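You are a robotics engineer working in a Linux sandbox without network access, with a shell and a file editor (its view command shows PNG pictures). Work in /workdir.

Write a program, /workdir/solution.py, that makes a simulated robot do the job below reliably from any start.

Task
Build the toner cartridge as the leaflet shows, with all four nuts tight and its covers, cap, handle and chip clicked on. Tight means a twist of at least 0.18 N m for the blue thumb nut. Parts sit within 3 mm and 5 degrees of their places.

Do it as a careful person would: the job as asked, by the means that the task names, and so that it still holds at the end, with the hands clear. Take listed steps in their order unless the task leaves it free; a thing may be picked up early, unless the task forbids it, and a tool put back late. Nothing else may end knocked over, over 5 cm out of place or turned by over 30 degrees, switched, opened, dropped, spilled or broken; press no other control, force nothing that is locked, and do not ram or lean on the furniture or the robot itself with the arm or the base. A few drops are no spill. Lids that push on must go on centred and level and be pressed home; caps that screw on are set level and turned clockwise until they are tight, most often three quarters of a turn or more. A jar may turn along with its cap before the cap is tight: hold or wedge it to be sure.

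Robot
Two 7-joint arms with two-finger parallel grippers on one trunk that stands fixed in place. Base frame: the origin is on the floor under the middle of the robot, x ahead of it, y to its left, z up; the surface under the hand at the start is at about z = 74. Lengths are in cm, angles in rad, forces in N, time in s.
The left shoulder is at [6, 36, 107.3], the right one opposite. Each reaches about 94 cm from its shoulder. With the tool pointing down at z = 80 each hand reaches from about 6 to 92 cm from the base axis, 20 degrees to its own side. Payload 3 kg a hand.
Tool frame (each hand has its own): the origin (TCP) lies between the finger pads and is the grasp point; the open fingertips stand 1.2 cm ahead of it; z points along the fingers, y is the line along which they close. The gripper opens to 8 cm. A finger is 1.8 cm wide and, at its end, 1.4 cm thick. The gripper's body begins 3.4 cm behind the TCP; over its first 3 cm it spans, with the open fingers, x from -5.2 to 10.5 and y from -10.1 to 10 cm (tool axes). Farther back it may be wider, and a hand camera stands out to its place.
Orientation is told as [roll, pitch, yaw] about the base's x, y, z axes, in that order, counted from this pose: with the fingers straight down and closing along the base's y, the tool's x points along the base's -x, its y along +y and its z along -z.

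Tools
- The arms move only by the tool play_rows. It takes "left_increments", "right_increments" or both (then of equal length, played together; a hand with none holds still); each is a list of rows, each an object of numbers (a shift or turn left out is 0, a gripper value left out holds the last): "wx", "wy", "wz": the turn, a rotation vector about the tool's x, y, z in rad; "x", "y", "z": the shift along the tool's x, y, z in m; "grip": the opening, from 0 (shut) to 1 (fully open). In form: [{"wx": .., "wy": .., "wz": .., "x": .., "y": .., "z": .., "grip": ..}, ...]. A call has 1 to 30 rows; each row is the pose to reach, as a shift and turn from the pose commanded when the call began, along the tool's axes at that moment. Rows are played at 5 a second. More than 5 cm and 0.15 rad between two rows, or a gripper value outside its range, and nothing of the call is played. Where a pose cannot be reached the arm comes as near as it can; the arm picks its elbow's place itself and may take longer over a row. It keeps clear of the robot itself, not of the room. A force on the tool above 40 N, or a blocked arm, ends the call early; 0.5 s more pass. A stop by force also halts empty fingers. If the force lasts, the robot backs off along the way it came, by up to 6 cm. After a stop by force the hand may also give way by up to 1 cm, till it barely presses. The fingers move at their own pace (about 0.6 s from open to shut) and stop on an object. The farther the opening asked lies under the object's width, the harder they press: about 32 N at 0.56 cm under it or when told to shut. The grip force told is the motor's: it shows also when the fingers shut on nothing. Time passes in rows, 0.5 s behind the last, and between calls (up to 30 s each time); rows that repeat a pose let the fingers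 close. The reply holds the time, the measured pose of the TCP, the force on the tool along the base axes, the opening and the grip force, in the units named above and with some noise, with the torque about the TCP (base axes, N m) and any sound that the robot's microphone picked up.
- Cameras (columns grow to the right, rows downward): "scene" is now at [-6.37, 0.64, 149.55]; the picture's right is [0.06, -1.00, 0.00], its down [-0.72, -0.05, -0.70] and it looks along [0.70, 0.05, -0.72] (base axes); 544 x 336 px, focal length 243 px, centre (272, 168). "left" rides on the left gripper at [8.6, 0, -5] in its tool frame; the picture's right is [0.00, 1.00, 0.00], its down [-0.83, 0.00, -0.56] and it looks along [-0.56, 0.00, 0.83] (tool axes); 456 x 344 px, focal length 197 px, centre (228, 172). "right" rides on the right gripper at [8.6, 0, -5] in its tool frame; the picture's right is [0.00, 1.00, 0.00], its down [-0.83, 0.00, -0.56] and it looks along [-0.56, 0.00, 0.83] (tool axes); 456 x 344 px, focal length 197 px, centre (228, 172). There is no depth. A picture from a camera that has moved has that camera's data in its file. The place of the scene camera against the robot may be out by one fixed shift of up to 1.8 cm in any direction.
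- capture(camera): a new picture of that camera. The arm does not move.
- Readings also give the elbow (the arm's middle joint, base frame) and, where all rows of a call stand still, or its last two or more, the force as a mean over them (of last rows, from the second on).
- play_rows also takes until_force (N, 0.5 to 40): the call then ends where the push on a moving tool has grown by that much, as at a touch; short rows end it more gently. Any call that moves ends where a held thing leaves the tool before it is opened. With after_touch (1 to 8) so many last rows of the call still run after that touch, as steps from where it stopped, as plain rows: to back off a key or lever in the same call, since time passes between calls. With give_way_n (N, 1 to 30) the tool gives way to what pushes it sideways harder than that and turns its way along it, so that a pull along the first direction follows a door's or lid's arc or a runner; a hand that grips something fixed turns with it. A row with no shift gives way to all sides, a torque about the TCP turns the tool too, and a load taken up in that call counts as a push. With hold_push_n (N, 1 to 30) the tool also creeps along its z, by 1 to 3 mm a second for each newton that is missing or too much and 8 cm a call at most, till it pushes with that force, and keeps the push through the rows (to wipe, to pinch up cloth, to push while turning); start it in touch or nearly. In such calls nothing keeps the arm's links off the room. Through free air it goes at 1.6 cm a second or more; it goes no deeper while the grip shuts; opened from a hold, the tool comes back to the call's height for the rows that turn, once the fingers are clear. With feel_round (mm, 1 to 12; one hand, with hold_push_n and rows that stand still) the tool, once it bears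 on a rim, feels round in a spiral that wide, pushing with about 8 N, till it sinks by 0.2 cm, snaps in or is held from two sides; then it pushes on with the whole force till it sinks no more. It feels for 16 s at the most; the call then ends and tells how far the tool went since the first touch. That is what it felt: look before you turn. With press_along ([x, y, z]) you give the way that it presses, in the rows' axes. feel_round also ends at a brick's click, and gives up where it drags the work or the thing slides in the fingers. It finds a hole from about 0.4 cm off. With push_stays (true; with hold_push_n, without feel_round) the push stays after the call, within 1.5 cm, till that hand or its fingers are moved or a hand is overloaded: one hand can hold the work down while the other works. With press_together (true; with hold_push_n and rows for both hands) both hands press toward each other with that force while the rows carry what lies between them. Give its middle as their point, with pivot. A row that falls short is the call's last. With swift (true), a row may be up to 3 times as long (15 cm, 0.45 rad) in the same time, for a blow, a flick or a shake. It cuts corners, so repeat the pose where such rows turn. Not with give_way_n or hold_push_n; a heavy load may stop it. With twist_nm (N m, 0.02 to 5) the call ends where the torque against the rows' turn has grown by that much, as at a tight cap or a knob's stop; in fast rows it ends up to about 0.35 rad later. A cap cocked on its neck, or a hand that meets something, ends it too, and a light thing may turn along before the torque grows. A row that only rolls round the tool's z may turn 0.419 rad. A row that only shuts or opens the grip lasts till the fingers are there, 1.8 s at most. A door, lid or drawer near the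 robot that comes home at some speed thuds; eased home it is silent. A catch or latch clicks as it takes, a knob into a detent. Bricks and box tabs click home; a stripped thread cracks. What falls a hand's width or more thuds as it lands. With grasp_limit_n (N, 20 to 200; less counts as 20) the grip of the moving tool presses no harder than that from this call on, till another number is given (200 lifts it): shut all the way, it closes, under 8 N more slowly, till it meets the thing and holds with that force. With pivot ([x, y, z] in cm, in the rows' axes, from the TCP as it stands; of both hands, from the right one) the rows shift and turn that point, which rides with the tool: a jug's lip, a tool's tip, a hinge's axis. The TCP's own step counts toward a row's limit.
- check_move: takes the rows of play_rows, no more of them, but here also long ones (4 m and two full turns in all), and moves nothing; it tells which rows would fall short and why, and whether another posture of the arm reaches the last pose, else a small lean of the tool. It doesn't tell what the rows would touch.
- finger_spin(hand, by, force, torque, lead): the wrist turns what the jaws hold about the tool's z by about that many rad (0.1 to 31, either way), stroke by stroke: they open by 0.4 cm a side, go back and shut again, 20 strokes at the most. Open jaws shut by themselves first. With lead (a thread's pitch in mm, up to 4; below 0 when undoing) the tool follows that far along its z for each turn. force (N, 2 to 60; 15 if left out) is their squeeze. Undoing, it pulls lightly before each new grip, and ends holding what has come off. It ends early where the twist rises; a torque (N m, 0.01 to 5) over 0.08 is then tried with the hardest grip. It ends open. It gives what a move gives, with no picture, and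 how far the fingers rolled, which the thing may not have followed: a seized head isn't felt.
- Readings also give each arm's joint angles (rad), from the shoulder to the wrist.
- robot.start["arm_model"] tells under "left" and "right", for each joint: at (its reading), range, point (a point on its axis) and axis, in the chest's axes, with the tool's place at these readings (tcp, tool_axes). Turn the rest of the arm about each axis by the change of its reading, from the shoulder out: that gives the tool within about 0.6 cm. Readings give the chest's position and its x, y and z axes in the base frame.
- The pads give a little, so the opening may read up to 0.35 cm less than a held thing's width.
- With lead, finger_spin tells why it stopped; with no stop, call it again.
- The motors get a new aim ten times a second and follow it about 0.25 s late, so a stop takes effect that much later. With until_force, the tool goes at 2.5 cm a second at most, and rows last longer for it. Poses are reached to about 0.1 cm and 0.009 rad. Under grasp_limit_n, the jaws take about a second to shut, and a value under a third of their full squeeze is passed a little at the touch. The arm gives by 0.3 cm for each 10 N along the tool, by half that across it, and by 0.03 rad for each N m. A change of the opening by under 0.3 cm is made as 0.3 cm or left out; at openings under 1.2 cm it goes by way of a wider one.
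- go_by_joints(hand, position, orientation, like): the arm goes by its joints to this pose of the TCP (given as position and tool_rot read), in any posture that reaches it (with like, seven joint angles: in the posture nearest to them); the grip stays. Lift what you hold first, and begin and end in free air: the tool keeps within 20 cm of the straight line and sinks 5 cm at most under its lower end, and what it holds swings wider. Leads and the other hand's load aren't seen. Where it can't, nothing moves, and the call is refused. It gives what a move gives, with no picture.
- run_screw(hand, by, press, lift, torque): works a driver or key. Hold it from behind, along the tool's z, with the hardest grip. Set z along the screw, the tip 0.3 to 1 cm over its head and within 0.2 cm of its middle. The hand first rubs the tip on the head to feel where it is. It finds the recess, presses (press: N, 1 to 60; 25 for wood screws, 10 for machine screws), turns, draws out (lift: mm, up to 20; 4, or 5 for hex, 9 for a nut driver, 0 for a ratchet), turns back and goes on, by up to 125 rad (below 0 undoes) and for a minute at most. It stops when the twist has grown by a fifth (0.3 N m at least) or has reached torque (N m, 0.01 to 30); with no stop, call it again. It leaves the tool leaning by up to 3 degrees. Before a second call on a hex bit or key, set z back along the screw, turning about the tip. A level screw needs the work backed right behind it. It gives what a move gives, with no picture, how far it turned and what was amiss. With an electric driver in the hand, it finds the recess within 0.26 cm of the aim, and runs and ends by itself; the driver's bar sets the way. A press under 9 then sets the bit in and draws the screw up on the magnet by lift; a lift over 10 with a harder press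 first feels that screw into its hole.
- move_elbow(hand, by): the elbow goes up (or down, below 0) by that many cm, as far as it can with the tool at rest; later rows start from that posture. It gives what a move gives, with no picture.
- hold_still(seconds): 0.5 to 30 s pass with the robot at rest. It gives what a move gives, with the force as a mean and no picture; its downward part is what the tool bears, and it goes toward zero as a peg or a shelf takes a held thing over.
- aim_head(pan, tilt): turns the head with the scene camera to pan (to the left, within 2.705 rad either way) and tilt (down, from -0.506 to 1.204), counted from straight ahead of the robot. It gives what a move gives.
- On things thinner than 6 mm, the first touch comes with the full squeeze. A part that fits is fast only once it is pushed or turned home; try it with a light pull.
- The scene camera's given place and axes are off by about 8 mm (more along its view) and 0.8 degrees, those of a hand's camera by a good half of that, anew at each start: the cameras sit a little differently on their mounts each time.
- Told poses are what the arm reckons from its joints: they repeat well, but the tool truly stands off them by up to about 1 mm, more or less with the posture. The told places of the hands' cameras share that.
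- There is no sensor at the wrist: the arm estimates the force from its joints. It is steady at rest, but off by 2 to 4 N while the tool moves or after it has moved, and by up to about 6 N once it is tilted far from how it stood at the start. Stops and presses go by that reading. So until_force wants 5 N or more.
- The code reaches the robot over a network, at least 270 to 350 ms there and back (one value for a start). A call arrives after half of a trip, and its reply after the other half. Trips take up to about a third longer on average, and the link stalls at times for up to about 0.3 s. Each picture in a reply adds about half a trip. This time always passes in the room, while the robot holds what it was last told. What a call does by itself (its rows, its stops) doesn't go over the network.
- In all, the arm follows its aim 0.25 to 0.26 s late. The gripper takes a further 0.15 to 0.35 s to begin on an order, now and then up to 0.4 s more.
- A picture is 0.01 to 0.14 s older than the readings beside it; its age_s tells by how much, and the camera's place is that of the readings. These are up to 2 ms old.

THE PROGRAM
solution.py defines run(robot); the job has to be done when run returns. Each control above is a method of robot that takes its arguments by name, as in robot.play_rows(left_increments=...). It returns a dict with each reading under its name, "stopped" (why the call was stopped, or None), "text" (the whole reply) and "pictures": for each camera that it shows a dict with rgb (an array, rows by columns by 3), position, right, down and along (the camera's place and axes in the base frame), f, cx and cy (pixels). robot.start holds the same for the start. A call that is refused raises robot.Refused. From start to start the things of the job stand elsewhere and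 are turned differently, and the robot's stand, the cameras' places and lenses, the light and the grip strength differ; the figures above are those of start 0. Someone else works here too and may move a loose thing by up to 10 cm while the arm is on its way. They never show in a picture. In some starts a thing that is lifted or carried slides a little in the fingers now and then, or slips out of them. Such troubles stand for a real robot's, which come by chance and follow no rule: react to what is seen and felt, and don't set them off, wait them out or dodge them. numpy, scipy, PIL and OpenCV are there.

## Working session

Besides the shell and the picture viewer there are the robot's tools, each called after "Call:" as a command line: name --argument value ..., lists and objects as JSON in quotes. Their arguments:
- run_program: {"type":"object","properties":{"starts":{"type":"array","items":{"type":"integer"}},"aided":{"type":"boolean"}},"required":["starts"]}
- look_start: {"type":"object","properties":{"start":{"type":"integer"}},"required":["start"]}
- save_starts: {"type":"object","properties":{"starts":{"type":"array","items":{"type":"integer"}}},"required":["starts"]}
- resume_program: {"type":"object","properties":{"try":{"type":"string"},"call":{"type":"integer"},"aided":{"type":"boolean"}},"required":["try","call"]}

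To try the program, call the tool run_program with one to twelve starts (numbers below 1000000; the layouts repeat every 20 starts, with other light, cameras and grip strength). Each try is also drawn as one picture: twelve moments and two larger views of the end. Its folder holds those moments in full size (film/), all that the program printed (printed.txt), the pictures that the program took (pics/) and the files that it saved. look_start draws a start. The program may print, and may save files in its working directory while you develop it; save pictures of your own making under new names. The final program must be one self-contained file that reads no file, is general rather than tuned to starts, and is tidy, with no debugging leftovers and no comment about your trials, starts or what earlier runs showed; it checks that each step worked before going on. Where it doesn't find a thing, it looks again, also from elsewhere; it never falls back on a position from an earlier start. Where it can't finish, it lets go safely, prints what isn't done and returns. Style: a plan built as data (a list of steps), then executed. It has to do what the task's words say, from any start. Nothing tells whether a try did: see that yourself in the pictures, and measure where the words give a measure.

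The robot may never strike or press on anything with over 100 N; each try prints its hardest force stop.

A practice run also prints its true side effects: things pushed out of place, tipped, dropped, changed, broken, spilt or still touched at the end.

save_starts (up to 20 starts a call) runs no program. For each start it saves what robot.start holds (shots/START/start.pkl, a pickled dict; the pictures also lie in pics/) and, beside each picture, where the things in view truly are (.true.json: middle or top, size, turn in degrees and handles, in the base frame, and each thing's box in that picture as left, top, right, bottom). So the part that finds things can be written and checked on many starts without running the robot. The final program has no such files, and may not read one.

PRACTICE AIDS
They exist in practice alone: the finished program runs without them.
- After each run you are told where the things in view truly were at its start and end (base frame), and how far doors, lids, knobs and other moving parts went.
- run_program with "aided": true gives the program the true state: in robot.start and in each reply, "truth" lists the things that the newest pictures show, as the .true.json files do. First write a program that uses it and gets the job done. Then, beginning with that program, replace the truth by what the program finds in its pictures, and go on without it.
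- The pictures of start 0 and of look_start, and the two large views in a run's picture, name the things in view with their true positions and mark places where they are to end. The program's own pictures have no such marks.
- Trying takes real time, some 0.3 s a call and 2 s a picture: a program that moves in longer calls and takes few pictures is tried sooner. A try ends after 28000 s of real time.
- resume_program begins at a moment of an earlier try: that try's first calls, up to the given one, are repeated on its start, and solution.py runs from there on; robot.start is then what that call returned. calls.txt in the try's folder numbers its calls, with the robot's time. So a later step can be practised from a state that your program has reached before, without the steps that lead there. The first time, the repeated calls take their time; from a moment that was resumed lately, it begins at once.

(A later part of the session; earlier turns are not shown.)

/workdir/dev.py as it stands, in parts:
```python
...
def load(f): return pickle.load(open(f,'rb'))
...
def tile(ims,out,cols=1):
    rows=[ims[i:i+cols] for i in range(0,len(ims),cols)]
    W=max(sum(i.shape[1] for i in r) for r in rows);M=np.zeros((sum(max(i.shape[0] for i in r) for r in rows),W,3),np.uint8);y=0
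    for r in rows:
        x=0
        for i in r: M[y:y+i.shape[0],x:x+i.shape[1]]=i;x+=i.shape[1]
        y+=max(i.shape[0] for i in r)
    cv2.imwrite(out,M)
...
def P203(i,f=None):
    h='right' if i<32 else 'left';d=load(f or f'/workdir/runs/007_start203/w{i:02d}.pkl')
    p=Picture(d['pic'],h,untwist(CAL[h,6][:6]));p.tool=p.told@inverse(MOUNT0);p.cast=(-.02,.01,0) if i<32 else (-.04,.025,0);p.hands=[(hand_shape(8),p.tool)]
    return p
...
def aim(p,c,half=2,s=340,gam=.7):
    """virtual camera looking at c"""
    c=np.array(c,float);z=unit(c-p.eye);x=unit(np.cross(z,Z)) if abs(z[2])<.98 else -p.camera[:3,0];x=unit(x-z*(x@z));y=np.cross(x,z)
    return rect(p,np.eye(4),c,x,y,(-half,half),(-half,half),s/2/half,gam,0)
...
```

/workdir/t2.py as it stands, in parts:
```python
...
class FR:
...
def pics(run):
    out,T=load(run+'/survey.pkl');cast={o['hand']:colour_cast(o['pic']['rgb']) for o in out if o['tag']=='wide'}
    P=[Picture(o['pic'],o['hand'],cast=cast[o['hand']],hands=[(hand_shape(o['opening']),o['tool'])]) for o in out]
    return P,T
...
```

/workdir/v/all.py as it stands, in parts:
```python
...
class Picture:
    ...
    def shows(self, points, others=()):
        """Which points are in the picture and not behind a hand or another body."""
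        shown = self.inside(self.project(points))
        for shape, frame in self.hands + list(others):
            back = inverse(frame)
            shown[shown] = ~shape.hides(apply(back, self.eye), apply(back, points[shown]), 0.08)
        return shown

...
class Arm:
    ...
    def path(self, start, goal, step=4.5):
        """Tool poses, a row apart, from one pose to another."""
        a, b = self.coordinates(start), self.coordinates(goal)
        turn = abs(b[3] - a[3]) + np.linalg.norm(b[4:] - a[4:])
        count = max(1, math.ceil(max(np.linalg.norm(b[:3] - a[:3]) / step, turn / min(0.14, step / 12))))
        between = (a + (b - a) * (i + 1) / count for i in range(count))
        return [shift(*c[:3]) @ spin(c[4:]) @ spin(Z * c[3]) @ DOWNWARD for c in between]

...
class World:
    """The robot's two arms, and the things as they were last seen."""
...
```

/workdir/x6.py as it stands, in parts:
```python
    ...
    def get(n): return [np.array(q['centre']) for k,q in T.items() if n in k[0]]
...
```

View /workdir/v/a.png

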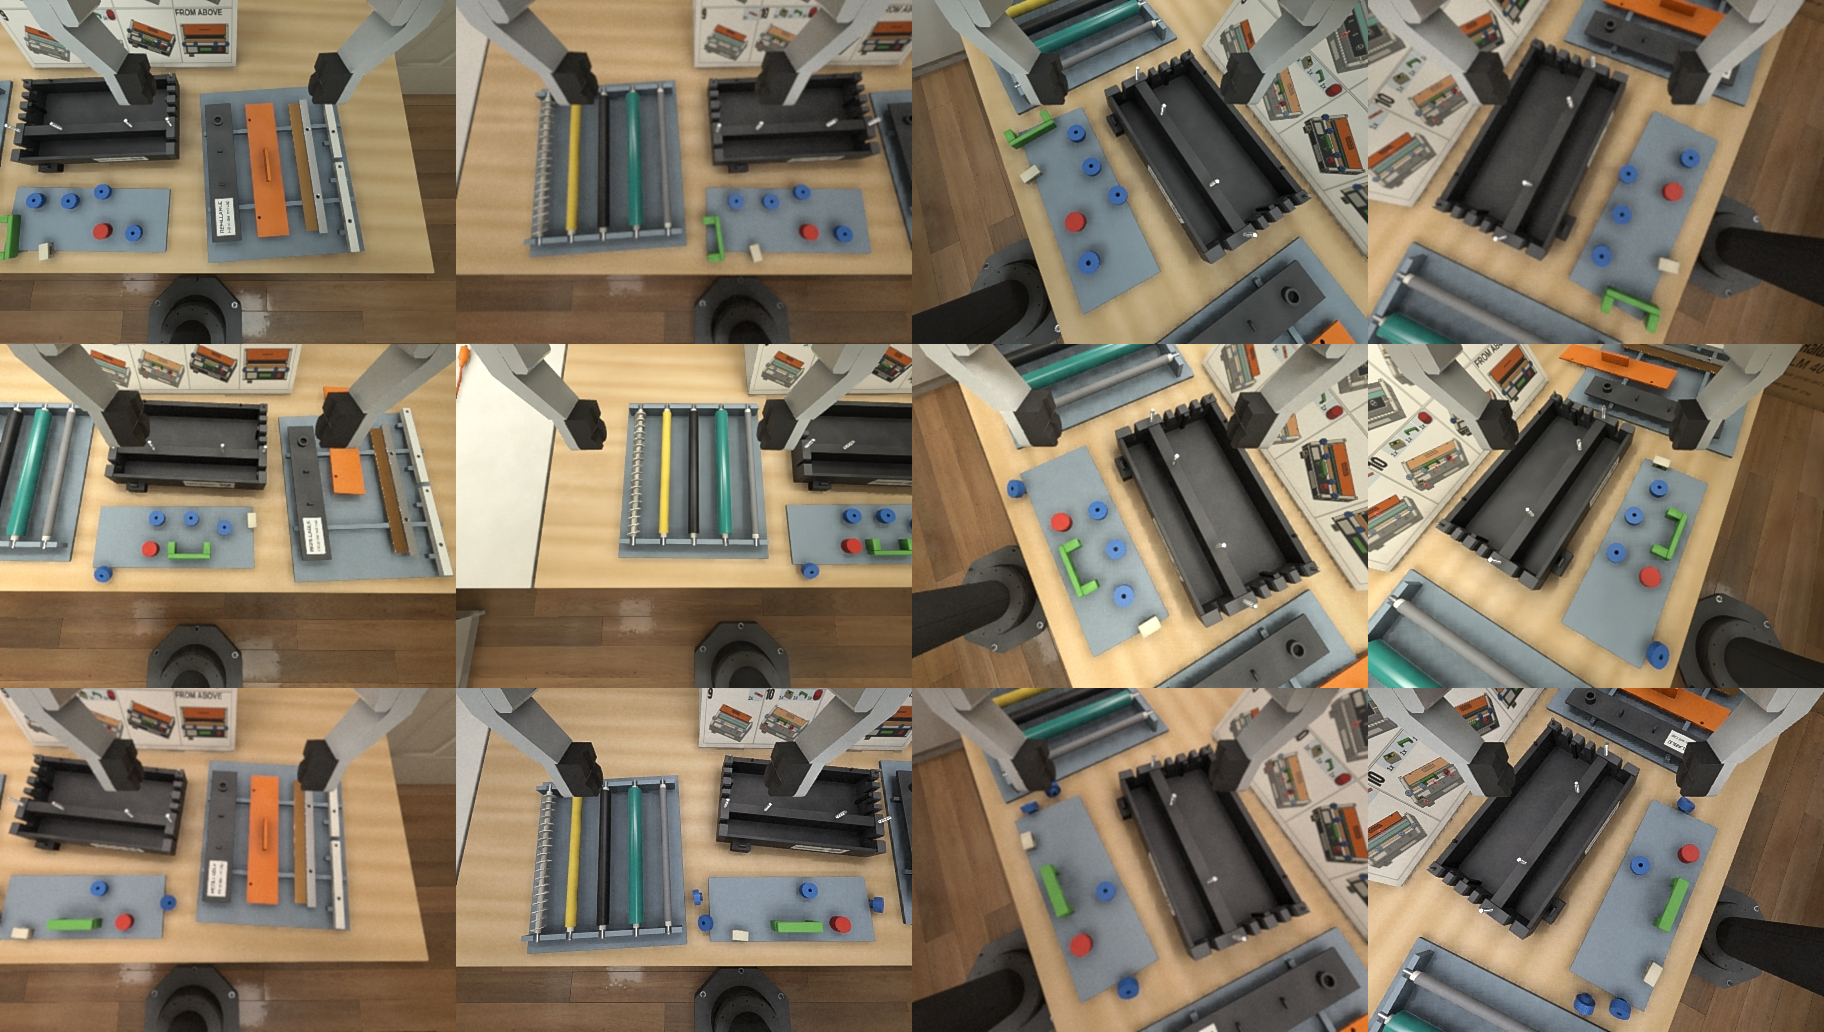

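```bash
cd /workdir && cat xlib.py x4.py x5.py | cut -c1-260; ls runs
```

```text
import pickle
np.set_printoptions(precision=3,suppress=True,linewidth=170)
_call=Arm.call
def _c(self,control,**a):
    r=_call(self,control,**a)
    if r.get('heard'): print('   HEARD',r['heard'],r['clock'])
    return r
Arm.call=_c
class Xp:
    def __init__(s,robot):
        robot.start.setdefault('arm_model',{h:{'point':[[6,y,0]]} for h,y in(('left',36),('right',-36))});s.robot=robot;s.news=dict(robot.start);s.keys=set(s.news);s.L=Arm(robot,'left',s.news);s.R=Arm(robot,'right',s.news)
        s.L.mount=untwist(np.array([-0.0693,0.4072,0.7253,-0.0025,-0.0009,-0.0083]));s.R.mount=untwist(np.array([-0.4307,0.1891,0.1243,0.0023,-0.0021,-0.0096]))
        s.H=Body(housing_shape(),flat(71.027,4.808,74,-0.008),(1,1,1e-4,1e-4,1e-4,.1));s.n=0
    def snap(s,a,name):
        d=s.robot.capture(camera=a.name)['pictures'][a.name]
        p=Picture(d,a.name,a.mount);p.tool=p.told@inverse(CAMERA);p.hands=[(hand_shape(a.opening),p.tool)]
        pickle.dump({'pic':d,'news':{k:v for k,v in s.news.items() if k not in('pictures','truth','arm_model')}},open(name+'.pkl','wb'))
        cv2.imwrite(name+'.png',d['rgb'][::-1,::-1,::-1]);return p
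    def say(s,a,tag):
        t=s.news['text'];i=t.lower().find('sound');new=set(s.news)-s.keys;s.keys|=new
        new={k for k in new if 'stopped' not in k}
        if new: print('NEWKEYS',{k:s.news[k] for k in new})
        print(tag,f"t={s.news['clock']}",a.tool[:3,3],'err',twist(inverse(a.aim)@a.tool),'F',a.reading('ft_force'),'M',a.reading('moment'),'op',a.opening,a.reading('finger_force'),(s.news['stopped'] or '')[:70],t[i:i+100].split('\n')[0] if i>=0 else '')
    def pick(s,a,F,G,w,name):
        a.move(shift(z=7)@a.aim if a.aim[2,3]<84 else a.aim,shift(z=8)@F@G,opening=w);a.settle(shift(z=2.5)@F@G)
        a.move(F@G,F@G,step=1.2);a.grip(0);s.say(a,name+' grip');held=inverse(a.tool)@F
        a.move(shift(z=1.5)@a.aim,step=1);a.move(shift(z=8)@a.aim);return held
    def align(s,a,held,shape,seat,name,play=(.2,.1,.1,.03,.03,.02),others=()):
        a.settle(s.H.frame@seat@inverse(held))
        p=s.snap(a,name);b=Body(shape,p.tool@held,play);h0=s.H.frame
        fit([p],[b,s.H],[(o,h0@f) for o,f in others]);print('  slip',twist(inverse(p.tool@held)@b.frame),round(b.match,2),b.doubt,'H',twist(inverse(h0)@s.H.frame)[[0,1,5]],round(s.H.match,2),'off',twist(inverse(s.H.frame@seat)@b.frame))
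        return inverse(p.tool)@b.frame
    def off(s,a,held,seat): return twist(inverse(s.H.frame@seat)@a.tool@held)
BARS=[(bar_shape(),shift(.31,k*13.3,END_WALL)) for k in(-1,1)]
ROLL=[(roller_shape(r,k=='auger'),flat(SLOTS[k][0],0,SLOTS[k][1]+.3,-HALF)) for k,r in dict(auger=1.05,supply=.8,developer=1,drum=1.2,charge=.65).items()]
def view(target,dist,yaw,pitch,roll=0):
    T=tool_at((0,0,0),yaw,pitch,roll);C=T@CAMERA
    return shift(*(np.array(target,float)-C[:3,2]*dist-C[:3,3]))@T
def stroke(a,by,back=True,**o):
    n=math.ceil(abs(by)/.41);rows=[dict(wz=by*(i+1)/n,z=by*(i+1)/n/6.283/1000) for i in range(n)]
    if back:
        z=rows[-1]['z'];rows+=[dict(wz=by,z=z),dict(wz=by,z=z,grip=3.3/8)]+[dict(wz=by*(n-i-1)/n,z=z) for i in range(n)]+[dict(z=z),dict(z=z,grip=0)]
    r=a.call('play_rows',**{a.name+'_increments':rows},**o)
    a.aim=a.tool if r['stopped'] else a.aim@shift(z=rows[-1]['z']*100)@spin(Z*rows[-1].get('wz',0))
    return r['stopped']
def run(robot):
    x=Xp(robot);L,R=x.L,x.R
    x.H.frame=flat(71.15,4.87,74,-0.014)
    R.grip(3.3);R.move(shift(z=.25)@R.aim@spin(Z*-.53));R.grip(0)
    for k in range(6):
        y0=R.coordinates(R.tool)[3];st=stroke(R,4.9,twist_nm=.45);x.say(R,f'stroke{k} {R.coordinates(R.tool)[3]-y0:.2f}')
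        if st: break
    p=x.snap(R,'nut1');R.grip(3.3);R.move(tool_at(R.aim[:3,3],2.5));R.grip(0)
    O=ROLL+BARS+[(lid_shape(),flat(HOPPER_X,0,3.18,-HALF)),(metering_shape(),flat(STUD_X,0,3.6,-HALF))]
    y0=R.coordinates(R.tool)[3]
    for k in range(22):
        R.play([R.aim@spin(Z*(.05 if k<8 else .12))]*3);print(k,round(R.coordinates(R.tool)[3]-y0,3),round(R.coordinates(R.aim)[3]-y0,3),R.reading('moment'),R.reading('ft_force'),R.tool[:3,3])
        if k%4==0: p=x.snap(R,f'n{k}');fit([p],[x.H],[(o,x.H.frame@f) for o,f in O],reaches=(12,8,5,3,2));print('   H',twist(x.H.frame),x.H.match)
    R.grip(4)
def stroke(a,by,back=True,**o):
    n=math.ceil(abs(by)/.41);rows=[dict(wz=by*(i+1)/n,z=by*(i+1)/n/6.283/1000) for i in range(n)]
    if back:
        z=rows[-1]['z'];rows+=[dict(wz=by,z=z),dict(wz=by,z=z,grip=3.3/8)]+[dict(wz=by*(n-i-1)/n,z=z) for i in range(n)]+[dict(z=z),dict(z=z,grip=0)]
    r=a.call('play_rows',**{a.name+'_increments':rows},**o)
    a.aim=a.tool if r['stopped'] else a.aim@shift(z=rows[-1]['z']*100)@spin(Z*rows[-1].get('wz',0))
    return r['stopped']
def tr(x,a,names):
    t=x.robot.capture(camera=a.name).get('truth');t=t['things'] if isinstance(t,dict) else t
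    return [(q['name'][:9],q['centre'],q['yaw'],q['tilt']) for q in t if any(n in q['name'] for n in names) and q['centre'][0]>61]
def run(robot):
    x=Xp(robot);L,R=x.L,x.R
    x.H.frame=flat(71.15,4.87,74,-0.014)
    T=x.H.frame@tool_at((2,13.3,4.6+1.22),-HALF)
    L.move(shift(z=12)@T,shift(z=.6)@T,opening=0);x.say(L,'L above')
    L.play([L.aim]*10,hold_push_n=15,push_stays=True);x.say(L,'L press');print(x.news['text'][:300])
    R.grip(3.3);R.move(shift(z=.25)@R.aim@spin(Z*-.53));R.grip(0)
    for k in range(6):
        y0=R.coordinates(R.tool)[3];st=stroke(R,4.9,twist_nm=.45);x.say(R,f'stroke{k} {R.coordinates(R.tool)[3]-y0:.2f}');print(tr(x,R,('nut','housing')),L.reading('ft_force'))
        if st: break
    R.grip(3.3);R.move(tool_at(R.aim[:3,3],2.5));R.grip(0);print(tr(x,R,('nut','housing')))
    y0=R.coordinates(R.tool)[3]
    for k in range(12):
        R.play([R.aim@spin(Z*(.04 if k<6 else .2))]*3);print(k,round(R.coordinates(R.tool)[3]-y0,3),round(R.coordinates(R.aim)[3]-y0,3),R.reading('moment'),R.reading('ft_force'),R.tool[:3,3],tr(x,R,('nut','housing')) if k%2 else '')
    R.grip(3.6);R.move(shift(z=8)@R.aim);L.move(shift(z=8)@L.tool,tool_at((45,45,100),0))
    O=ROLL+BARS+[(lid_shape(),flat(HOPPER_X,0,3.2,-HALF)),(metering_shape(),flat(STUD_X,0,3.6,-HALF))]
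    for name,shape,F,G,w,seat,up,top in(('guard',guard_shape(),flat(67.02,-23.224,75.5,-.003),tool_at((0,-.05,1.7),0),2.5,flat(5.21,0,3.6,-HALF),2.0,1.95),('cap',cap_shape(),flat(52.609,-3.757,74.6),tool_at((0,0,1.7),0),4,flat(HOPPER_X,-8.8,4.0),1.5,1.42)):
        held=x.pick(R,F,G,w,name)
        R.move(x.H.frame@shift(z=7)@seat@inverse(held))
        held=x.align(R,held,shape,shift(z=up)@seat,name,others=O,play=(.2,.1,.1,.03,.03,.02))
        S=x.H.frame@seat
        R.settle(shift(z=up-.5)@S@inverse(held));print('  at',x.off(R,held,seat))
        R.move(shift(z=-.1)@S@inverse(held),step=.2,until_force=6);x.say(R,'lower');print('  got',x.off(R,held,seat));x.snap(R,name+'1')
        for k in range(6):
            R.move(shift(z=-.25)@R.aim,shift(z=-.25)@R.aim,shift(z=-.25)@R.aim,step=.1);x.say(R,'press');print('  got',x.off(R,held,seat))
            if x.news['stopped']: break
        x.snap(R,name+'2');R.move(shift(z=.05)@R.tool);R.grip(w);R.move(shift(z=4)@R.aim);p=x.snap(R,name+'3')
        b=Body(shape,x.H.frame@seat,(.3,.3,.3,.05,.05,.05));fit([p],[x.H,b],[(o,x.H.frame@f) for o,f in O]);print('after',twist(inverse(x.H.frame@seat)@b.frame),b.match,twist(x.H.frame),tr(x,R,(name,)))
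        R.move(shift(z=4)@R.aim)
002_start1
003_start0
004_start0
005_start0
005_start1
005_start2
005_start3
005_start4
005_start5
005_start6
005_start7
005_start8
005_start9
007_start203
008_start203
009_start203
010_start203
011_start203
012_start203
013_start203
014_start203
015_start203
016_start20
016_start21
016_start22
016_start24
016_start243
016_start25
016_start26
016_start27
016_start28
016_start29
```

```bash
cd /workdir && cat > /tmp/a.py <<'E'
import sys;sys.path.insert(0,'/workdir')
from t2 import *
ims=[]
for s in (20,21,22,243,24,25,26,27,28,29):
    P,T=pics(f'runs/016_start{s}')
    c=[q for q in T if 'chip' in q['name']]
    if not c: continue
    print(s,c[0]['centre'],c[0]['size'],c[0]['yaw'],c[0]['tilt'])
    ims+=[aim(p,c[0]['centre'],2.6,260) for p in P[6:8]]
tile(ims,'v/a.png',6)
E
python3 /tmp/a.py
```

```text
Traceback (most recent call last):
  File "/tmp/a.py", line 10, in <module>
    tile(ims,'v/a.png',6)
    ~~~~^^^^^^^^^^^^^^^^^
  File "/workdir/dev.py", line 22, in tile
    W=max(sum(i.shape[1] for i in r) for r in rows);M=np.zeros((sum(max(i.shape[0] for i in r) for r in rows),W,3),np.uint8);y=0
ValueError: max() iterable argument is empty
```

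View /workdir/v/a.png

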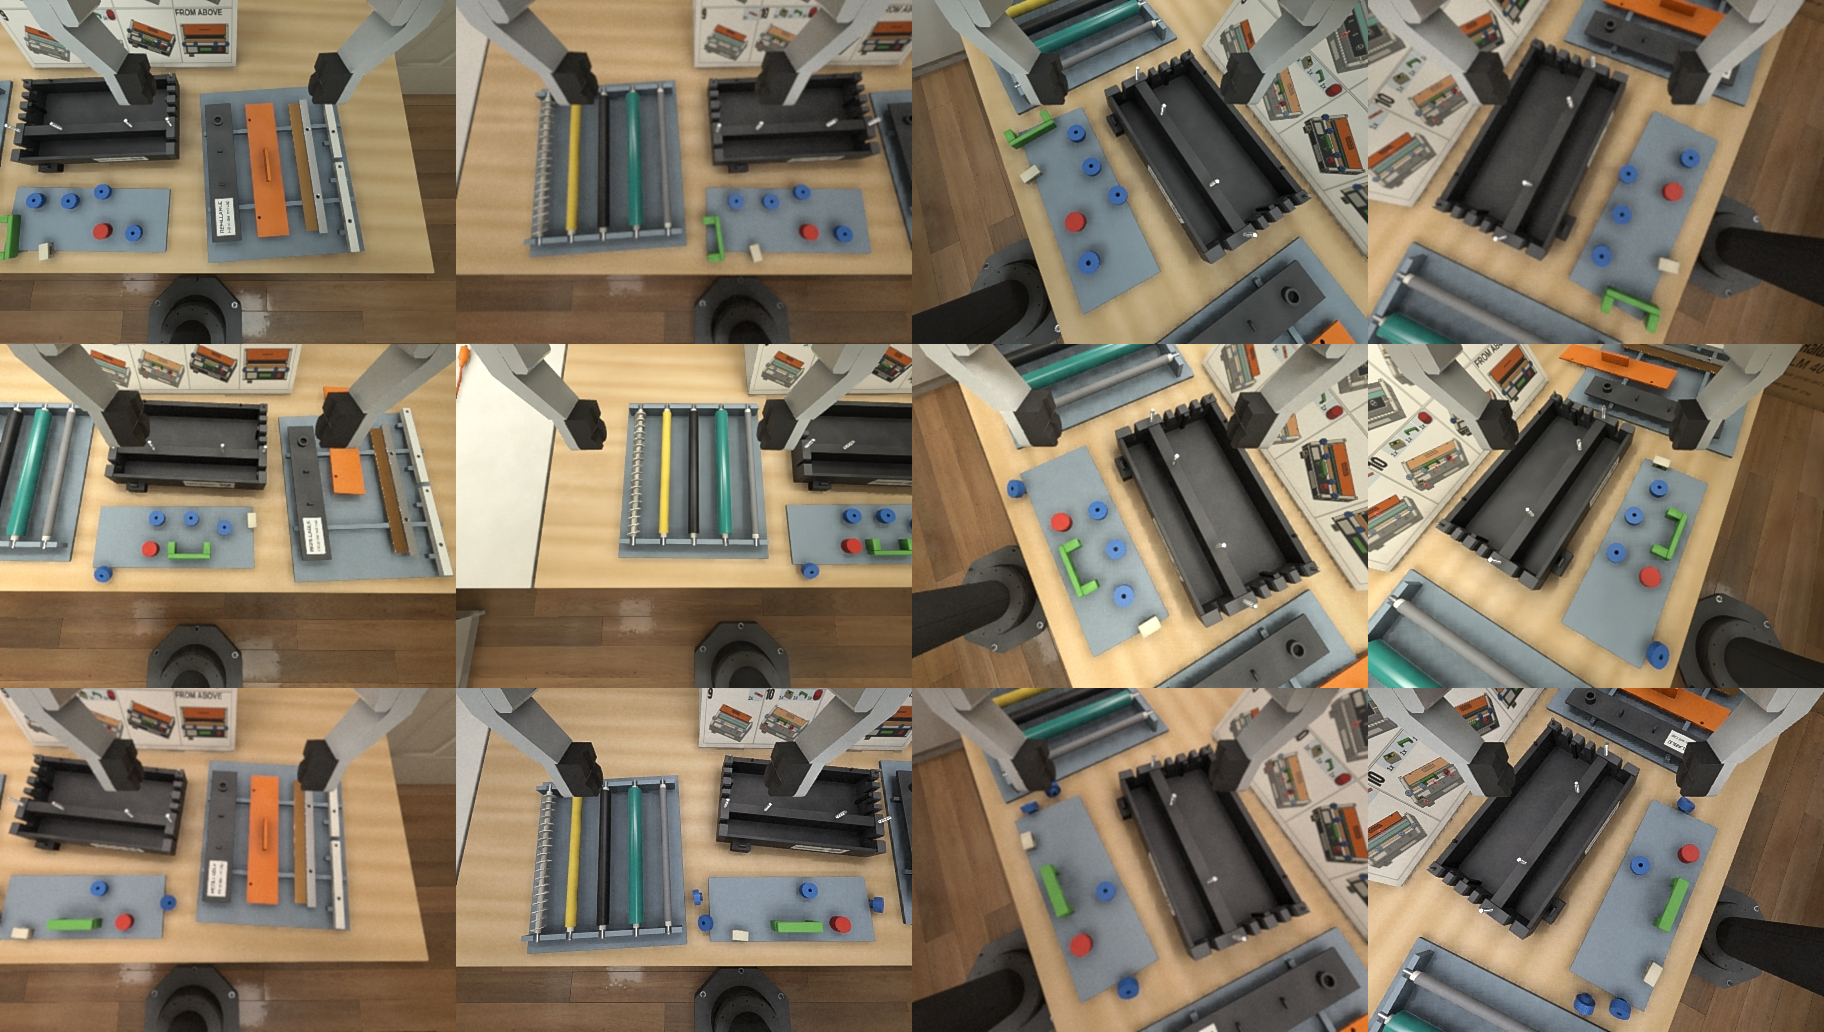

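```bash
cd /workdir && grep -n -i chip dims*.py views1.py | cut -c1-220; cat > /tmp/a.py <<'E'
import sys;sys.path.insert(0,'/workdir')
from t2 import *
for s in (20,21):
    P,T=pics(f'runs/016_start{s}');print(len(P),sorted({q['name'] for q in T}))
E
python3 /tmp/a.py; ls runs/007_start203 | head -80 | tr '\n' ' '
```

```text
dims5.py:2:def chip(P): return Shape(.15).box((-P['a'],P['a']),(-P['b'],P['b']),(-P['c'],P['c']))
dims5.py:19:c=best(chip(Pc),[flat(48.95,13.5,75.25,y)@spin(X*HALF) for y in np.arange(0,3.14,.3)],SIDE)
dims5.py:20:fit_dims(chip,Pc,[(pics,c,[])],reaches=(3,2,1.5,1.5));print(c.frame)
6 ['bearing bar', 'blue thumb nut', 'cartridge housing', 'charge roller', 'developer roller', 'drum guard', 'filler cap', 'hopper lid', 'imaging drum', 'metering bar', 'supply roller', 'toner auger']
6 ['bearing bar', 'blue thumb nut', 'cartridge housing', 'charge roller', 'developer roller', 'drum guard', 'filler cap', 'hopper lid', 'imaging drum', 'metering bar', 'supply roller', 'toner auger']
calls.txt film film.png pics printed.txt solution.py w00.pkl w00.png w01.pkl w01.png w02.pkl w02.png w03.pkl w03.png w04.pkl w04.png w05.pkl w05.png w06.pkl w06.png w07.pkl w07.png w08.pkl w08.png w09.pkl w09.png w10.pkl w10.png w11.pkl w11.png w12.pkl w12.png w13.pkl w13.png w14.pkl w14.png w15.pkl w15.png w16.pkl w16.png w17.pkl w17.png w18.pkl w18.png w19.pkl w19.png w20.pkl w20.png w21.pkl w21.png w22.pkl w22.png w23.pkl w23.png w24.pkl w24.png w25.pkl w25.png w26.pkl w26.png w27.pkl w27.png w28.pkl w28.png w29.pkl w29.png w30.pkl w30.png w31.pkl w31.png w32.pkl w32.png w33.pkl w33.png w34.pkl w34.png w35.pkl w35.png w36.pkl w36.png 
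```

```bash
cd /workdir && cat > /tmp/a.py <<'E'
import sys;sys.path.insert(0,'/workdir')
from t2 import *
c=np.array([48.95,13.5,75.2]);L=[]
for i in range(37):
    p=P203(i)
    if p.shows(c[None])[0]: L.append((np.linalg.norm(p.eye-c),i,p))
L.sort(key=lambda t:t[0]);print([(round(d),i,(p.eye-c).round()) for d,i,p in L[:10]])
ims=[aim(p,c,2.4,300) for d,i,p in L[:10]]
# upright chips in surveys
for s in (20,21,22,243,24,25,26,27,28,29):
    P,T=pics(f'runs/016_start{s}');w=World(FR(s))
    W=load(f'v/world{s}.pkl') if os.path.exists(f'v/world{s}.pkl') else []
tile(ims,'v/a.png',5)
E
python3 /tmp/a.py; ls start0/pics pics | head -30
```

```text
[(31, 35, array([20., -3., 23.])), (31, 2, array([ 15., -14.,  23.])), (35, 3, array([ 20., -16.,  23.])), (42, 11, array([ 21., -34.,  12.])), (61, 26, array([ 10., -59.,  11.])), (63, 27, array([ 23., -57.,  11.]))]
pics:

start0/pics:
000_left.json
000_left.png
000_right.json
000_right.png
000_scene.json
000_scene.png
```

View /workdir/v/a.png

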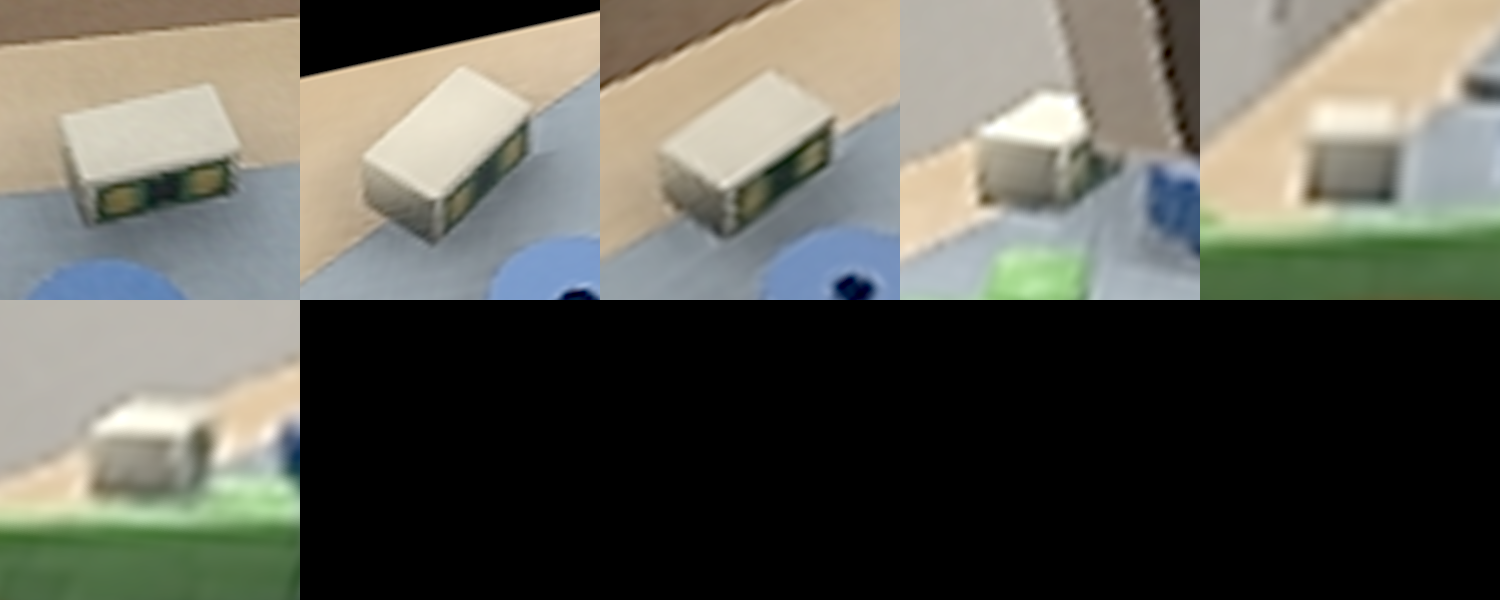

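```bash
cd /workdir && cut -c1-230 runs/014_start203/printed.txt | head -50; echo; cut -c1-330 runs/015_start203/printed.txt | head -36
```

```text
stroke0 0.01 t=419.7 [68.76 -1.31 80.29] err [-0.036  0.063  0.002  0.    -0.003 -0.001] F [1.5, 0.8, 1.1] M [-0.14, 0.09, 0.22] op 2.5 44.0  
stroke1 0.00 t=427.1 [68.84 -1.24 80.2 ] err [ 0.059  0.015  0.014 -0.001 -0.003 -0.001] F [0.7, 0.5, 0.4] M [0.01, 0.16, 0.02] op 2.47 44.1  
stroke2 -0.00 t=434.9 [68.84 -1.25 80.15] err [ 0.057  0.025 -0.014  0.     0.001  0.003] F [1.0, 0.3, 0.7] M [-0.03, 0.01, 0.11] op 2.45 43.9  
stroke3 -3.66 t=437.7 [68.94 -1.4  80.12] err [0. 0. 0. 0. 0. 0.] F [-0.8, -5.6, 8.8] M [0.01, -0.08, 0.03] op 2.45 44.6 stopped in row 11 (right hand): the torque grew by the amount asked; t 
0 -0.043 -0.056 [-0.14, 0.24, 0.06] [0.8, -0.5, 1.2] [68.87 -1.26 80.1 ]
   H [71.232  4.921 74.    -0.    -0.    -0.042] 0.21322519001064927
1 -0.101 -0.106 [-0.03, 0.16, -0.06] [-1.4, -1.1, 4.1] [68.86 -1.28 80.1 ]
2 -0.148 -0.156 [0.14, -0.12, 0.16] [1.2, -0.1, 1.6] [68.86 -1.29 80.1 ]
3 -0.194 -0.206 [-0.21, 0.26, 0.13] [2.1, 0.5, 0.6] [68.82 -1.27 80.1 ]
4 -0.242 -0.256 [-0.11, 0.15, 0.31] [-0.4, -1.9, 1.6] [68.82 -1.25 80.1 ]
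   H [71.29   5.05  74.     0.    -0.    -0.052] 0.22142937245499336
5 -0.289 -0.306 [0.02, -0.24, 0.31] [-1.9, -1.2, 2.1] [68.82 -1.23 80.1 ]
6 -0.338 -0.356 [-0.04, -0.01, 0.4] [-1.5, -1.6, 2.4] [68.81 -1.24 80.1 ]
7 -0.391 -0.406 [0.05, -0.33, 0.21] [-0.7, -0.3, -0.4] [68.86 -1.25 80.1 ]
8 -0.508 -0.526 [-0.21, -0.29, 0.41] [-0.6, 1.4, 1.1] [68.87 -1.19 80.09]
   H [71.278  4.483 74.    -0.    -0.    -0.054] 0.29458329294083624
9 -0.633 -0.646 [-0.1, 0.28, 0.33] [-2.0, -3.5, 3.9] [68.86 -1.31 80.12]
10 -0.757 -0.766 [0.17, -0.09, 0.13] [1.2, -0.8, -0.1] [68.81 -1.26 80.12]
11 -0.879 -0.886 [-0.03, 0.28, 0.12] [-1.6, -2.2, 2.1] [68.82 -1.29 80.11]
12 -0.989 -1.006 [-0.13, 0.12, 0.04] [-1.3, -0.1, 0.8] [68.85 -1.25 80.11]
   H [71.406  5.153 74.     0.    -0.    -0.066] 0.2458348534336491
13 -1.108 -1.126 [-0.02, 0.14, 0.3] [-0.5, 1.5, 0.9] [68.89 -1.23 80.11]
14 -1.234 -1.246 [-0.03, -0.05, 0.4] [-1.7, -0.9, 2.4] [68.84 -1.3  80.1 ]
15 -1.352 -1.366 [0.09, 0.02, 0.25] [-3.4, -2.5, 4.1] [68.82 -1.32 80.09]
16 -1.476 -1.486 [0.09, 0.01, -0.01] [0.9, -0.2, 0.4] [68.8  -1.29 80.09]
   H [71.447  5.07  74.    -0.    -0.    -0.061] 0.20208461373015424
17 -1.588 -1.606 [-0.04, -0.06, 0.42] [-1.1, 2.6, 0.7] [68.85 -1.22 80.09]
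18 -1.712 -1.726 [0.19, 0.13, 0.27] [-2.7, 0.8, 2.0] [68.81 -1.24 80.09]
19 -1.83 -1.846 [0.04, 0.12, 0.28] [-1.5, 2.8, 0.5] [68.78 -1.22 80.1 ]
20 -1.956 -1.966 [0.2, 0.04, 0.03] [-2.5, 2.1, 0.8] [68.76 -1.17 80.1 ]
   H [71.476  4.982 74.     0.     0.    -0.069] 0.21802005204304944
21 -2.073 -2.086 [0.18, -0.09, 0.45] [-2.3, 3.8, 1.6] [68.73 -1.12 80.09]

NEWKEYS {"left joints allow a turn about the tool's z of": [2.793, -3.665]}
L above t=410.8 [73.33 18.1  80.34] err [-0.041 -0.005  0.08   0.     0.002 -0.004] F [1.3, -1.6, 0.4] M [0.24, 0.1, -0.1] op 0.0 33.8  
NEWKEYS {'left_still pressing with': 15}
L press t=413.6 [73.35 18.11 79.82] err [0. 0. 0. 0. 0. 0.] F [-5.0, -0.1, 15.2] M [0.24, 0.2, -0.09] op 0.0 33.7  
clock: 413.6
left_position: [73.35, 18.11, 79.82]
left_tool_rot: [0.0, 0.0, -1.581]
left_ft_force: [-5.0, -0.1, 15.2]
left_mean force: [-4.24, -0.38, 13.24]
left_still pressing with: 15
left_moment: [0.24, 0.2, -0.09]
left_opening: 0.0
left_finger_force: 33.7
left_joint angles: [0.176, 0.82, 0.098, 
stroke0 -0.00 t=425.9 [68.75 -1.27 80.34] err [-0.036  0.022 -0.048  0.005 -0.001  0.007] F [1.8, -1.4, 1.0] M [-0.01, 0.16, -0.07] op 2.5 44.3  
[('cartridge', [70.3, 4.9, 76.9], -92.0, 0), ('blue thum', [68.8, -1.2, 79.1], 108.0, 0)] [-2.7, -1.0, 14.6]
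stroke1 0.01 t=435.0 [68.72 -1.27 80.2 ] err [-0.065  0.015  0.014  0.004  0.002  0.001] F [-2.3, -0.7, 0.1] M [-0.09, -0.07, 0.04] op 2.47 44.3  
[('cartridge', [70.3, 4.9, 76.9], -92.0, 0), ('blue thum', [68.8, -1.3, 79.1], -172.0, 0)] [-1.9, -2.2, 15.7]
stroke2 -0.00 t=442.8 [68.84 -1.27 80.14] err [ 0.052  0.044 -0.004  0.001 -0.001  0.001] F [1.3, -1.0, -0.1] M [0.2, 0.16, -0.01] op 2.45 44.2  
[('cartridge', [70.4, 4.9, 76.9], -92.0, 0), ('blue thum', [68.8, -1.3, 79.0], -94.0, 0)] [-1.4, -2.4, 15.7]
stroke3 -3.68 t=446.2 [68.77 -1.26 80.11] err [0. 0. 0. 0. 0. 0.] F [2.0, 0.2, 0.7] M [0.24, -0.09, 0.13] op 2.45 44.5 stopped in row 10 (right hand): the torque grew by the amount asked; t 
[('cartridge', [70.4, 4.9, 76.9], -92.0, 0), ('blue thum', [68.8, -1.3, 78.9], 61.0, 0)] [-1.6, -2.2, 16.0]
[('cartridge', [70.4, 4.9, 76.9], -92.0, 0), ('blue thum', [68.8, -1.3, 78.9], 61.0, 0)]
0 -0.041 -0.045 [-0.2, 0.24, -0.01] [1.3, -0.5, 0.8] [68.76 -1.25 80.1 ] 
1 -0.081 -0.085 [-0.24, 0.25, 0.11] [2.0, 3.5, 0.3] [68.74 -1.22 80.1 ] [('cartridge', [70.4, 4.9, 76.9], -92.0, 0), ('blue thum', [68.8, -1.3, 78.9], 61.0, 0)]
2 -0.114 -0.125 [-0.18, 0.25, 0.35] [3.1, 4.3, 0.2] [68.75 -1.24 80.1 ] 
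3 -0.154 -0.165 [-0.13, 0.16, 0.34] [0.9, -0.4, 1.5] [68.76 -1.25 80.11] [('cartridge', [70.3, 4.9, 76.9], -92.0, 0), ('blue thum', [68.8, -1.3, 78.9], 60.0, 0)]
4 -0.191 -0.205 [-0.25, 0.42, 0.18] [2.1, -0.5, 0.3] [68.75 -1.27 80.11] 
5 -0.232 -0.245 [-0.08, 0.3, 0.25] [-3.1, -3.6, 2.1] [68.77 -1.29 80.11] [('cartridge', [70.3, 4.9, 76.9], -92.0, 0), ('blue thum', [68.8, -1.3, 78.9], 59.0, 0)]
6 -0.437 -0.445 [0.05, 0.22, 0.19] [1.0, -3.0, -0.2] [68.88 -1.42 80.11] 
7 -0.641 -0.645 [0.32, -0.03, 0.14] [-1.0, -2.8, 0.7] [68.79 -1.28 80.11] [('cartridge', [70.4, 4.9, 76.9], -92.0, 0), ('blue thum', [68.8, -1.3, 78.9], 59.0, 0)]
8 -0.828 -0.845 [0.2, 0.14, 0.42] [-3.3, -3.8, 1.6] [68.8  -1.26 80.11] 
9 -1.039 -1.045 [0.04, -0.31, 0.23] [-5.8, -1.4, 1.1] [68.82 -1.27 80.11] [('cartridge', [70.4, 4.9, 76.9], -92.0, 0), ('blue thum', [68.8, -1.3, 78.9], 58.0, 0)]
10 -1.238 -1.245 [0.0, 0.25, 0.27] [1.6, 1.9, 0.5] [68.82 -1.31 80.12] 
11 -1.435 -1.445 [-0.02, -0.05, 0.39] [-0.3, -0.4, 0.2] [68.81 -1.32 80.12] [('cartridge', [70.4, 4.9, 76.9], -92.0, 0), ('blue thum', [68.8, -1.3, 78.9], 58.0, 0)]
guard grip t=490.8 [ 67.1  -23.35  77.29] err [-0.08  -0.076 -0.09   0.002 -0.    -0.001] F [1.0, -0.9, -0.4] M [0.28, 0.1, 0.08] op 0.53 44.1  
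```

```bash
cd /workdir && python3 -c "
import json,glob
for s in range(20):
    T={}
    for f in glob.glob(f'shots/{s}/pics/*.true.json'):
        d=json.load(open(f));t=d['things'] if isinstance(d,dict) else d
        for q in t: T[q['name']]=q
    h=T['cartridge housing'];g=T.get('drum guard');r=T.get('developer roller');m=T.get('metering bar')
    print(s,h['centre'][:2],h['yaw']+90,'guard',g and (g['centre'],g['yaw'],g['tilt']),'dev',r and r['centre'][:2],'met',m and m['centre'][:2])
"
```

```text
0 [71.4, 7.8] 3.0 guard ([63.5, -22.5, 76.5], 4.0, 0) dev [64.7, 40.9] met [64.0, -29.9]
1 [75.8, -8.6] -3.0 guard ([79.0, -37.6, 76.2], -4.0, 5) dev [71.0, 25.2] met [68.4, -45.1]
2 [72.4, 12.3] -9.0 guard ([64.9, -17.9, 76.5], -7.0, 0) dev [64.1, 45.8] met [64.0, -25.2]
3 [70.2, 4.8] 0.0 guard ([67.0, -23.2, 76.5], 0.0, 0) dev [64.9, 39.7] met [67.0, -30.6]
4 [71.0, 5.9] -3.0 guard ([64.8, -27.7, 76.5], -2.0, 0) dev [66.8, 36.0] met [64.6, -35.0]
5 [72.1, 6.4] -7.0 guard ([67.0, -23.2, 76.5], -3.0, 0) dev [63.7, 40.9] met [66.5, -30.5]
6 [73.6, 3.8] 5.0 guard ([64.9, -25.1, 76.5], 0.0, 0) dev [64.9, 34.7] met [64.9, -32.5]
7 [73.4, 2.0] 2.0 guard ([64.9, -25.9, 76.5], -3.0, 0) dev [64.4, 35.4] met [64.6, -33.3]
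8 [78.3, 10.0] 1.0 guard ([69.6, -22.8, 76.5], 3.0, 0) dev [69.9, 39.7] met [70.0, -30.2]
9 [75.8, 3.7] 1.0 guard ([71.5, -27.3, 76.5], -1.0, 0) dev [69.1, 36.1] met [71.3, -34.6]
10 [72.0, 2.9] 3.0 guard ([73.0, -27.6, 76.5], 169.0, 6) dev [64.5, 35.6] met [64.5, -34.4]
11 [74.7, 13.6] 2.0 guard ([64.9, -15.2, 76.5], 0.0, 0) dev [63.9, 45.3] met [64.9, -22.5]
12 [74.7, 6.0] -1.0 guard ([63.3, -27.7, 76.5], -2.0, 0) dev [63.1, 35.8] met [63.1, -35.1]
13 [73.2, 4.3] -7.0 guard ([62.8, -24.5, 76.5], 179.0, 0) dev [65.0, 36.0] met [64.9, -32.5]
14 [77.3, -1.7] -1.0 guard ([69.4, -31.3, 76.5], -4.0, 0) dev [70.4, 30.6] met [68.9, -38.7]
15 [71.9, 5.5] 2.0 guard ([64.2, -28.1, 76.5], 5.0, 0) dev [65.9, 35.4] met [64.8, -35.4]
16 [74.5, -1.5] 2.0 guard ([63.1, -31.2, 76.5], -2.0, 0) dev [64.6, 30.6] met [62.9, -38.6]
17 [71.7, 1.8] 1.0 guard ([64.6, -26.9, 76.5], 0.0, 0) dev [64.4, 35.4] met [64.6, -34.3]
18 [74.8, 9.5] -1.0 guard ([64.1, -22.7, 76.5], 1.0, 0) dev [64.9, 39.7] met [64.3, -30.0]
19 [71.8, 0.6] -2.0 guard ([66.4, -27.5, 76.5], -3.0, 0) dev [66.4, 36.0] met [66.0, -34.8]
```

```bash
cd /workdir && cp -r src old/src_ctx3 && grep -h "grip" runs/009_start203/printed.txt | cut -c1-200 | head -6; ls runs/015_start203/pics | head; head -c 600 runs/015_start203/pics/$(ls runs/015_start203/pics | grep json | head -1); head -5 runs/015_start203/calls.txt | cut -c1-200; tail -22 runs/015_start203/printed.txt | cut -c1-260
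```

```text
grip t=37.2 [59.03 49.77 77.34] err [ 0.57  -0.38   0.01  -0.003  0.     0.   ] F [0.5, 1.7, 1.1] M [0.13, 0.03, -0.16] op 1.97 43.6  
grip t=65.2 [59.55 44.89 77.41] err [ 0.05  -0.05  -0.06  -0.003 -0.     0.002] F [0.8, -2.5, 1.0] M [0.0, 0.04, -0.11] op 1.46 44.2  
grip t=93.8 [59.58 39.78 77.3 ] err [ 0.02   0.04   0.05   0.     0.002 -0.003] F [-0.3, -2.5, -0.4] M [0.13, -0.03, 0.01] op 1.92 43.7  
grip t=121.0 [59.57 29.14 77.42] err [ 0.03  -0.01  -0.07  -0.004  0.    -0.002] F [1.6, -2.2, 0.1] M [0.25, 0.14, 0.05] op 1.18 43.8  
grip t=145.7 [59.62 34.37 77.35] err [-0.02  -0.01   0.     0.    -0.002  0.   ] F [-0.5, -0.5, 0.6] M [0.02, -0.04, 0.06] op 2.3 43.7  
300_right.json
300_right.png
303_right.json
303_right.png
305_right.json
305_right.png
307_right.json
307_right.png
311_right.json
311_right.png
{"position": [77.17, 0.77, 85.34], "right": [0.2365, -0.9716, -0.0062], "down": [-0.7999, -0.1984, 0.5663], "along": [-0.5515, -0.129, -0.8242], "f": 196.6, "cx": 228.0, "cy": 172.0, "age_s": 0.037}1 1.1 s play_rows
2 5.2 s play_rows
3 5.5 s capture
4 8.9 s play_rows
5 9.2 s capture
  got [ 0.677 -0.443  0.399  0.007 -0.003  0.035]
after [-0.043 -0.278  0.863  0.041  0.06   0.009] 0.6230552296376854 [71.129  4.87  74.    -0.     0.    -0.021] [('drum guar', [76.0, 4.2, 79.1], -89.0, 2)]
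cap grip t=532.1 [52.64 -3.74 76.4 ] err [-0.031  0.017 -0.1    0.004 -0.007  0.004] F [1.8, 1.0, 1.0] M [0.06, 0.34, 0.19] op 2.47 44.3  
  slip [-0.002  0.02   0.044  0.001 -0.019  0.   ] 0.93 [0.06  0.023 0.042 0.016 0.011 0.02 ] H [ 0.161  0.012 -0.013] 0.48 off [-0.079 -0.045  0.068 -0.002 -0.022  0.009]
  at [ 0.018 -0.046  0.985 -0.004 -0.005  0.002]
lower t=542.9 [65.81 -3.71 79.88] err [-0.014  0.03  -0.225 -0.003 -0.     0.006] F [0.6, -2.4, 5.2] M [-0.08, 0.11, 0.12] op 2.47 44.0  
  got [ 0.017  0.037  0.125  0.003 -0.    -0.006]
press t=545.1 [65.81 -3.71 79.86] err [-0.011  0.029 -0.455 -0.002 -0.003  0.004] F [-1.6, -2.6, 8.8] M [-0.06, 0.14, 0.11] op 2.47 43.8  
  got [ 0.022  0.036  0.105  0.002 -0.003 -0.004]
   HEARD snap 546.9
NEWKEYS {'heard': 'snap'}
press t=546.9 [65.81 -3.75 79.79] err [-0.01  -0.012 -0.635 -0.003 -0.005  0.006] F [-4.2, -4.7, 12.5] M [0.12, 0.1, 0.09] op 2.45 43.7  
  got [ 0.027 -0.003  0.035  0.003 -0.005 -0.006]
press t=548.8 [65.84 -3.74 79.78] err [-0.037 -0.002 -0.876 -0.003 -0.005  0.006] F [-4.9, -5.5, 16.6] M [0.12, 0.15, 0.1] op 2.45 44.5  
  got [ 0.057  0.008  0.025  0.003 -0.005 -0.006]
press t=550.5 [65.84 -3.74 79.77] err [-0.034 -0.003 -1.116 -0.001 -0.009  0.005] F [-5.4, -6.8, 21.2] M [0.03, 0.13, 0.1] op 2.45 44.5  
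  got [ 0.064  0.005  0.015  0.001 -0.009 -0.005]
press t=552.4 [65.85 -3.73 79.77] err [-0.04   0.006 -1.366 -0.005 -0.009  0.005] F [-7.4, -7.6, 25.6] M [0.12, 0.17, 0.1] op 2.45 43.7  
  got [ 0.073  0.022  0.015  0.005 -0.009 -0.005]
press t=554.2 [65.93 -3.7  79.63] err [-0.118  0.038 -1.477 -0.005 -0.009  0.005] F [-7.5, -7.9, 27.3] M [0.05, 0.16, 0.08] op 2.47 44.3  
  got [ 0.152  0.055 -0.125  0.005 -0.009 -0.005]
after [-0.025  0.005  0.008 -0.001 -0.001 -0.005] 0.8938322254317148 [71.385  4.942 74.    -0.    -0.    -0.029] [('filler ca', [65.9, -3.7, 78.8], -148.0, 0)]
```

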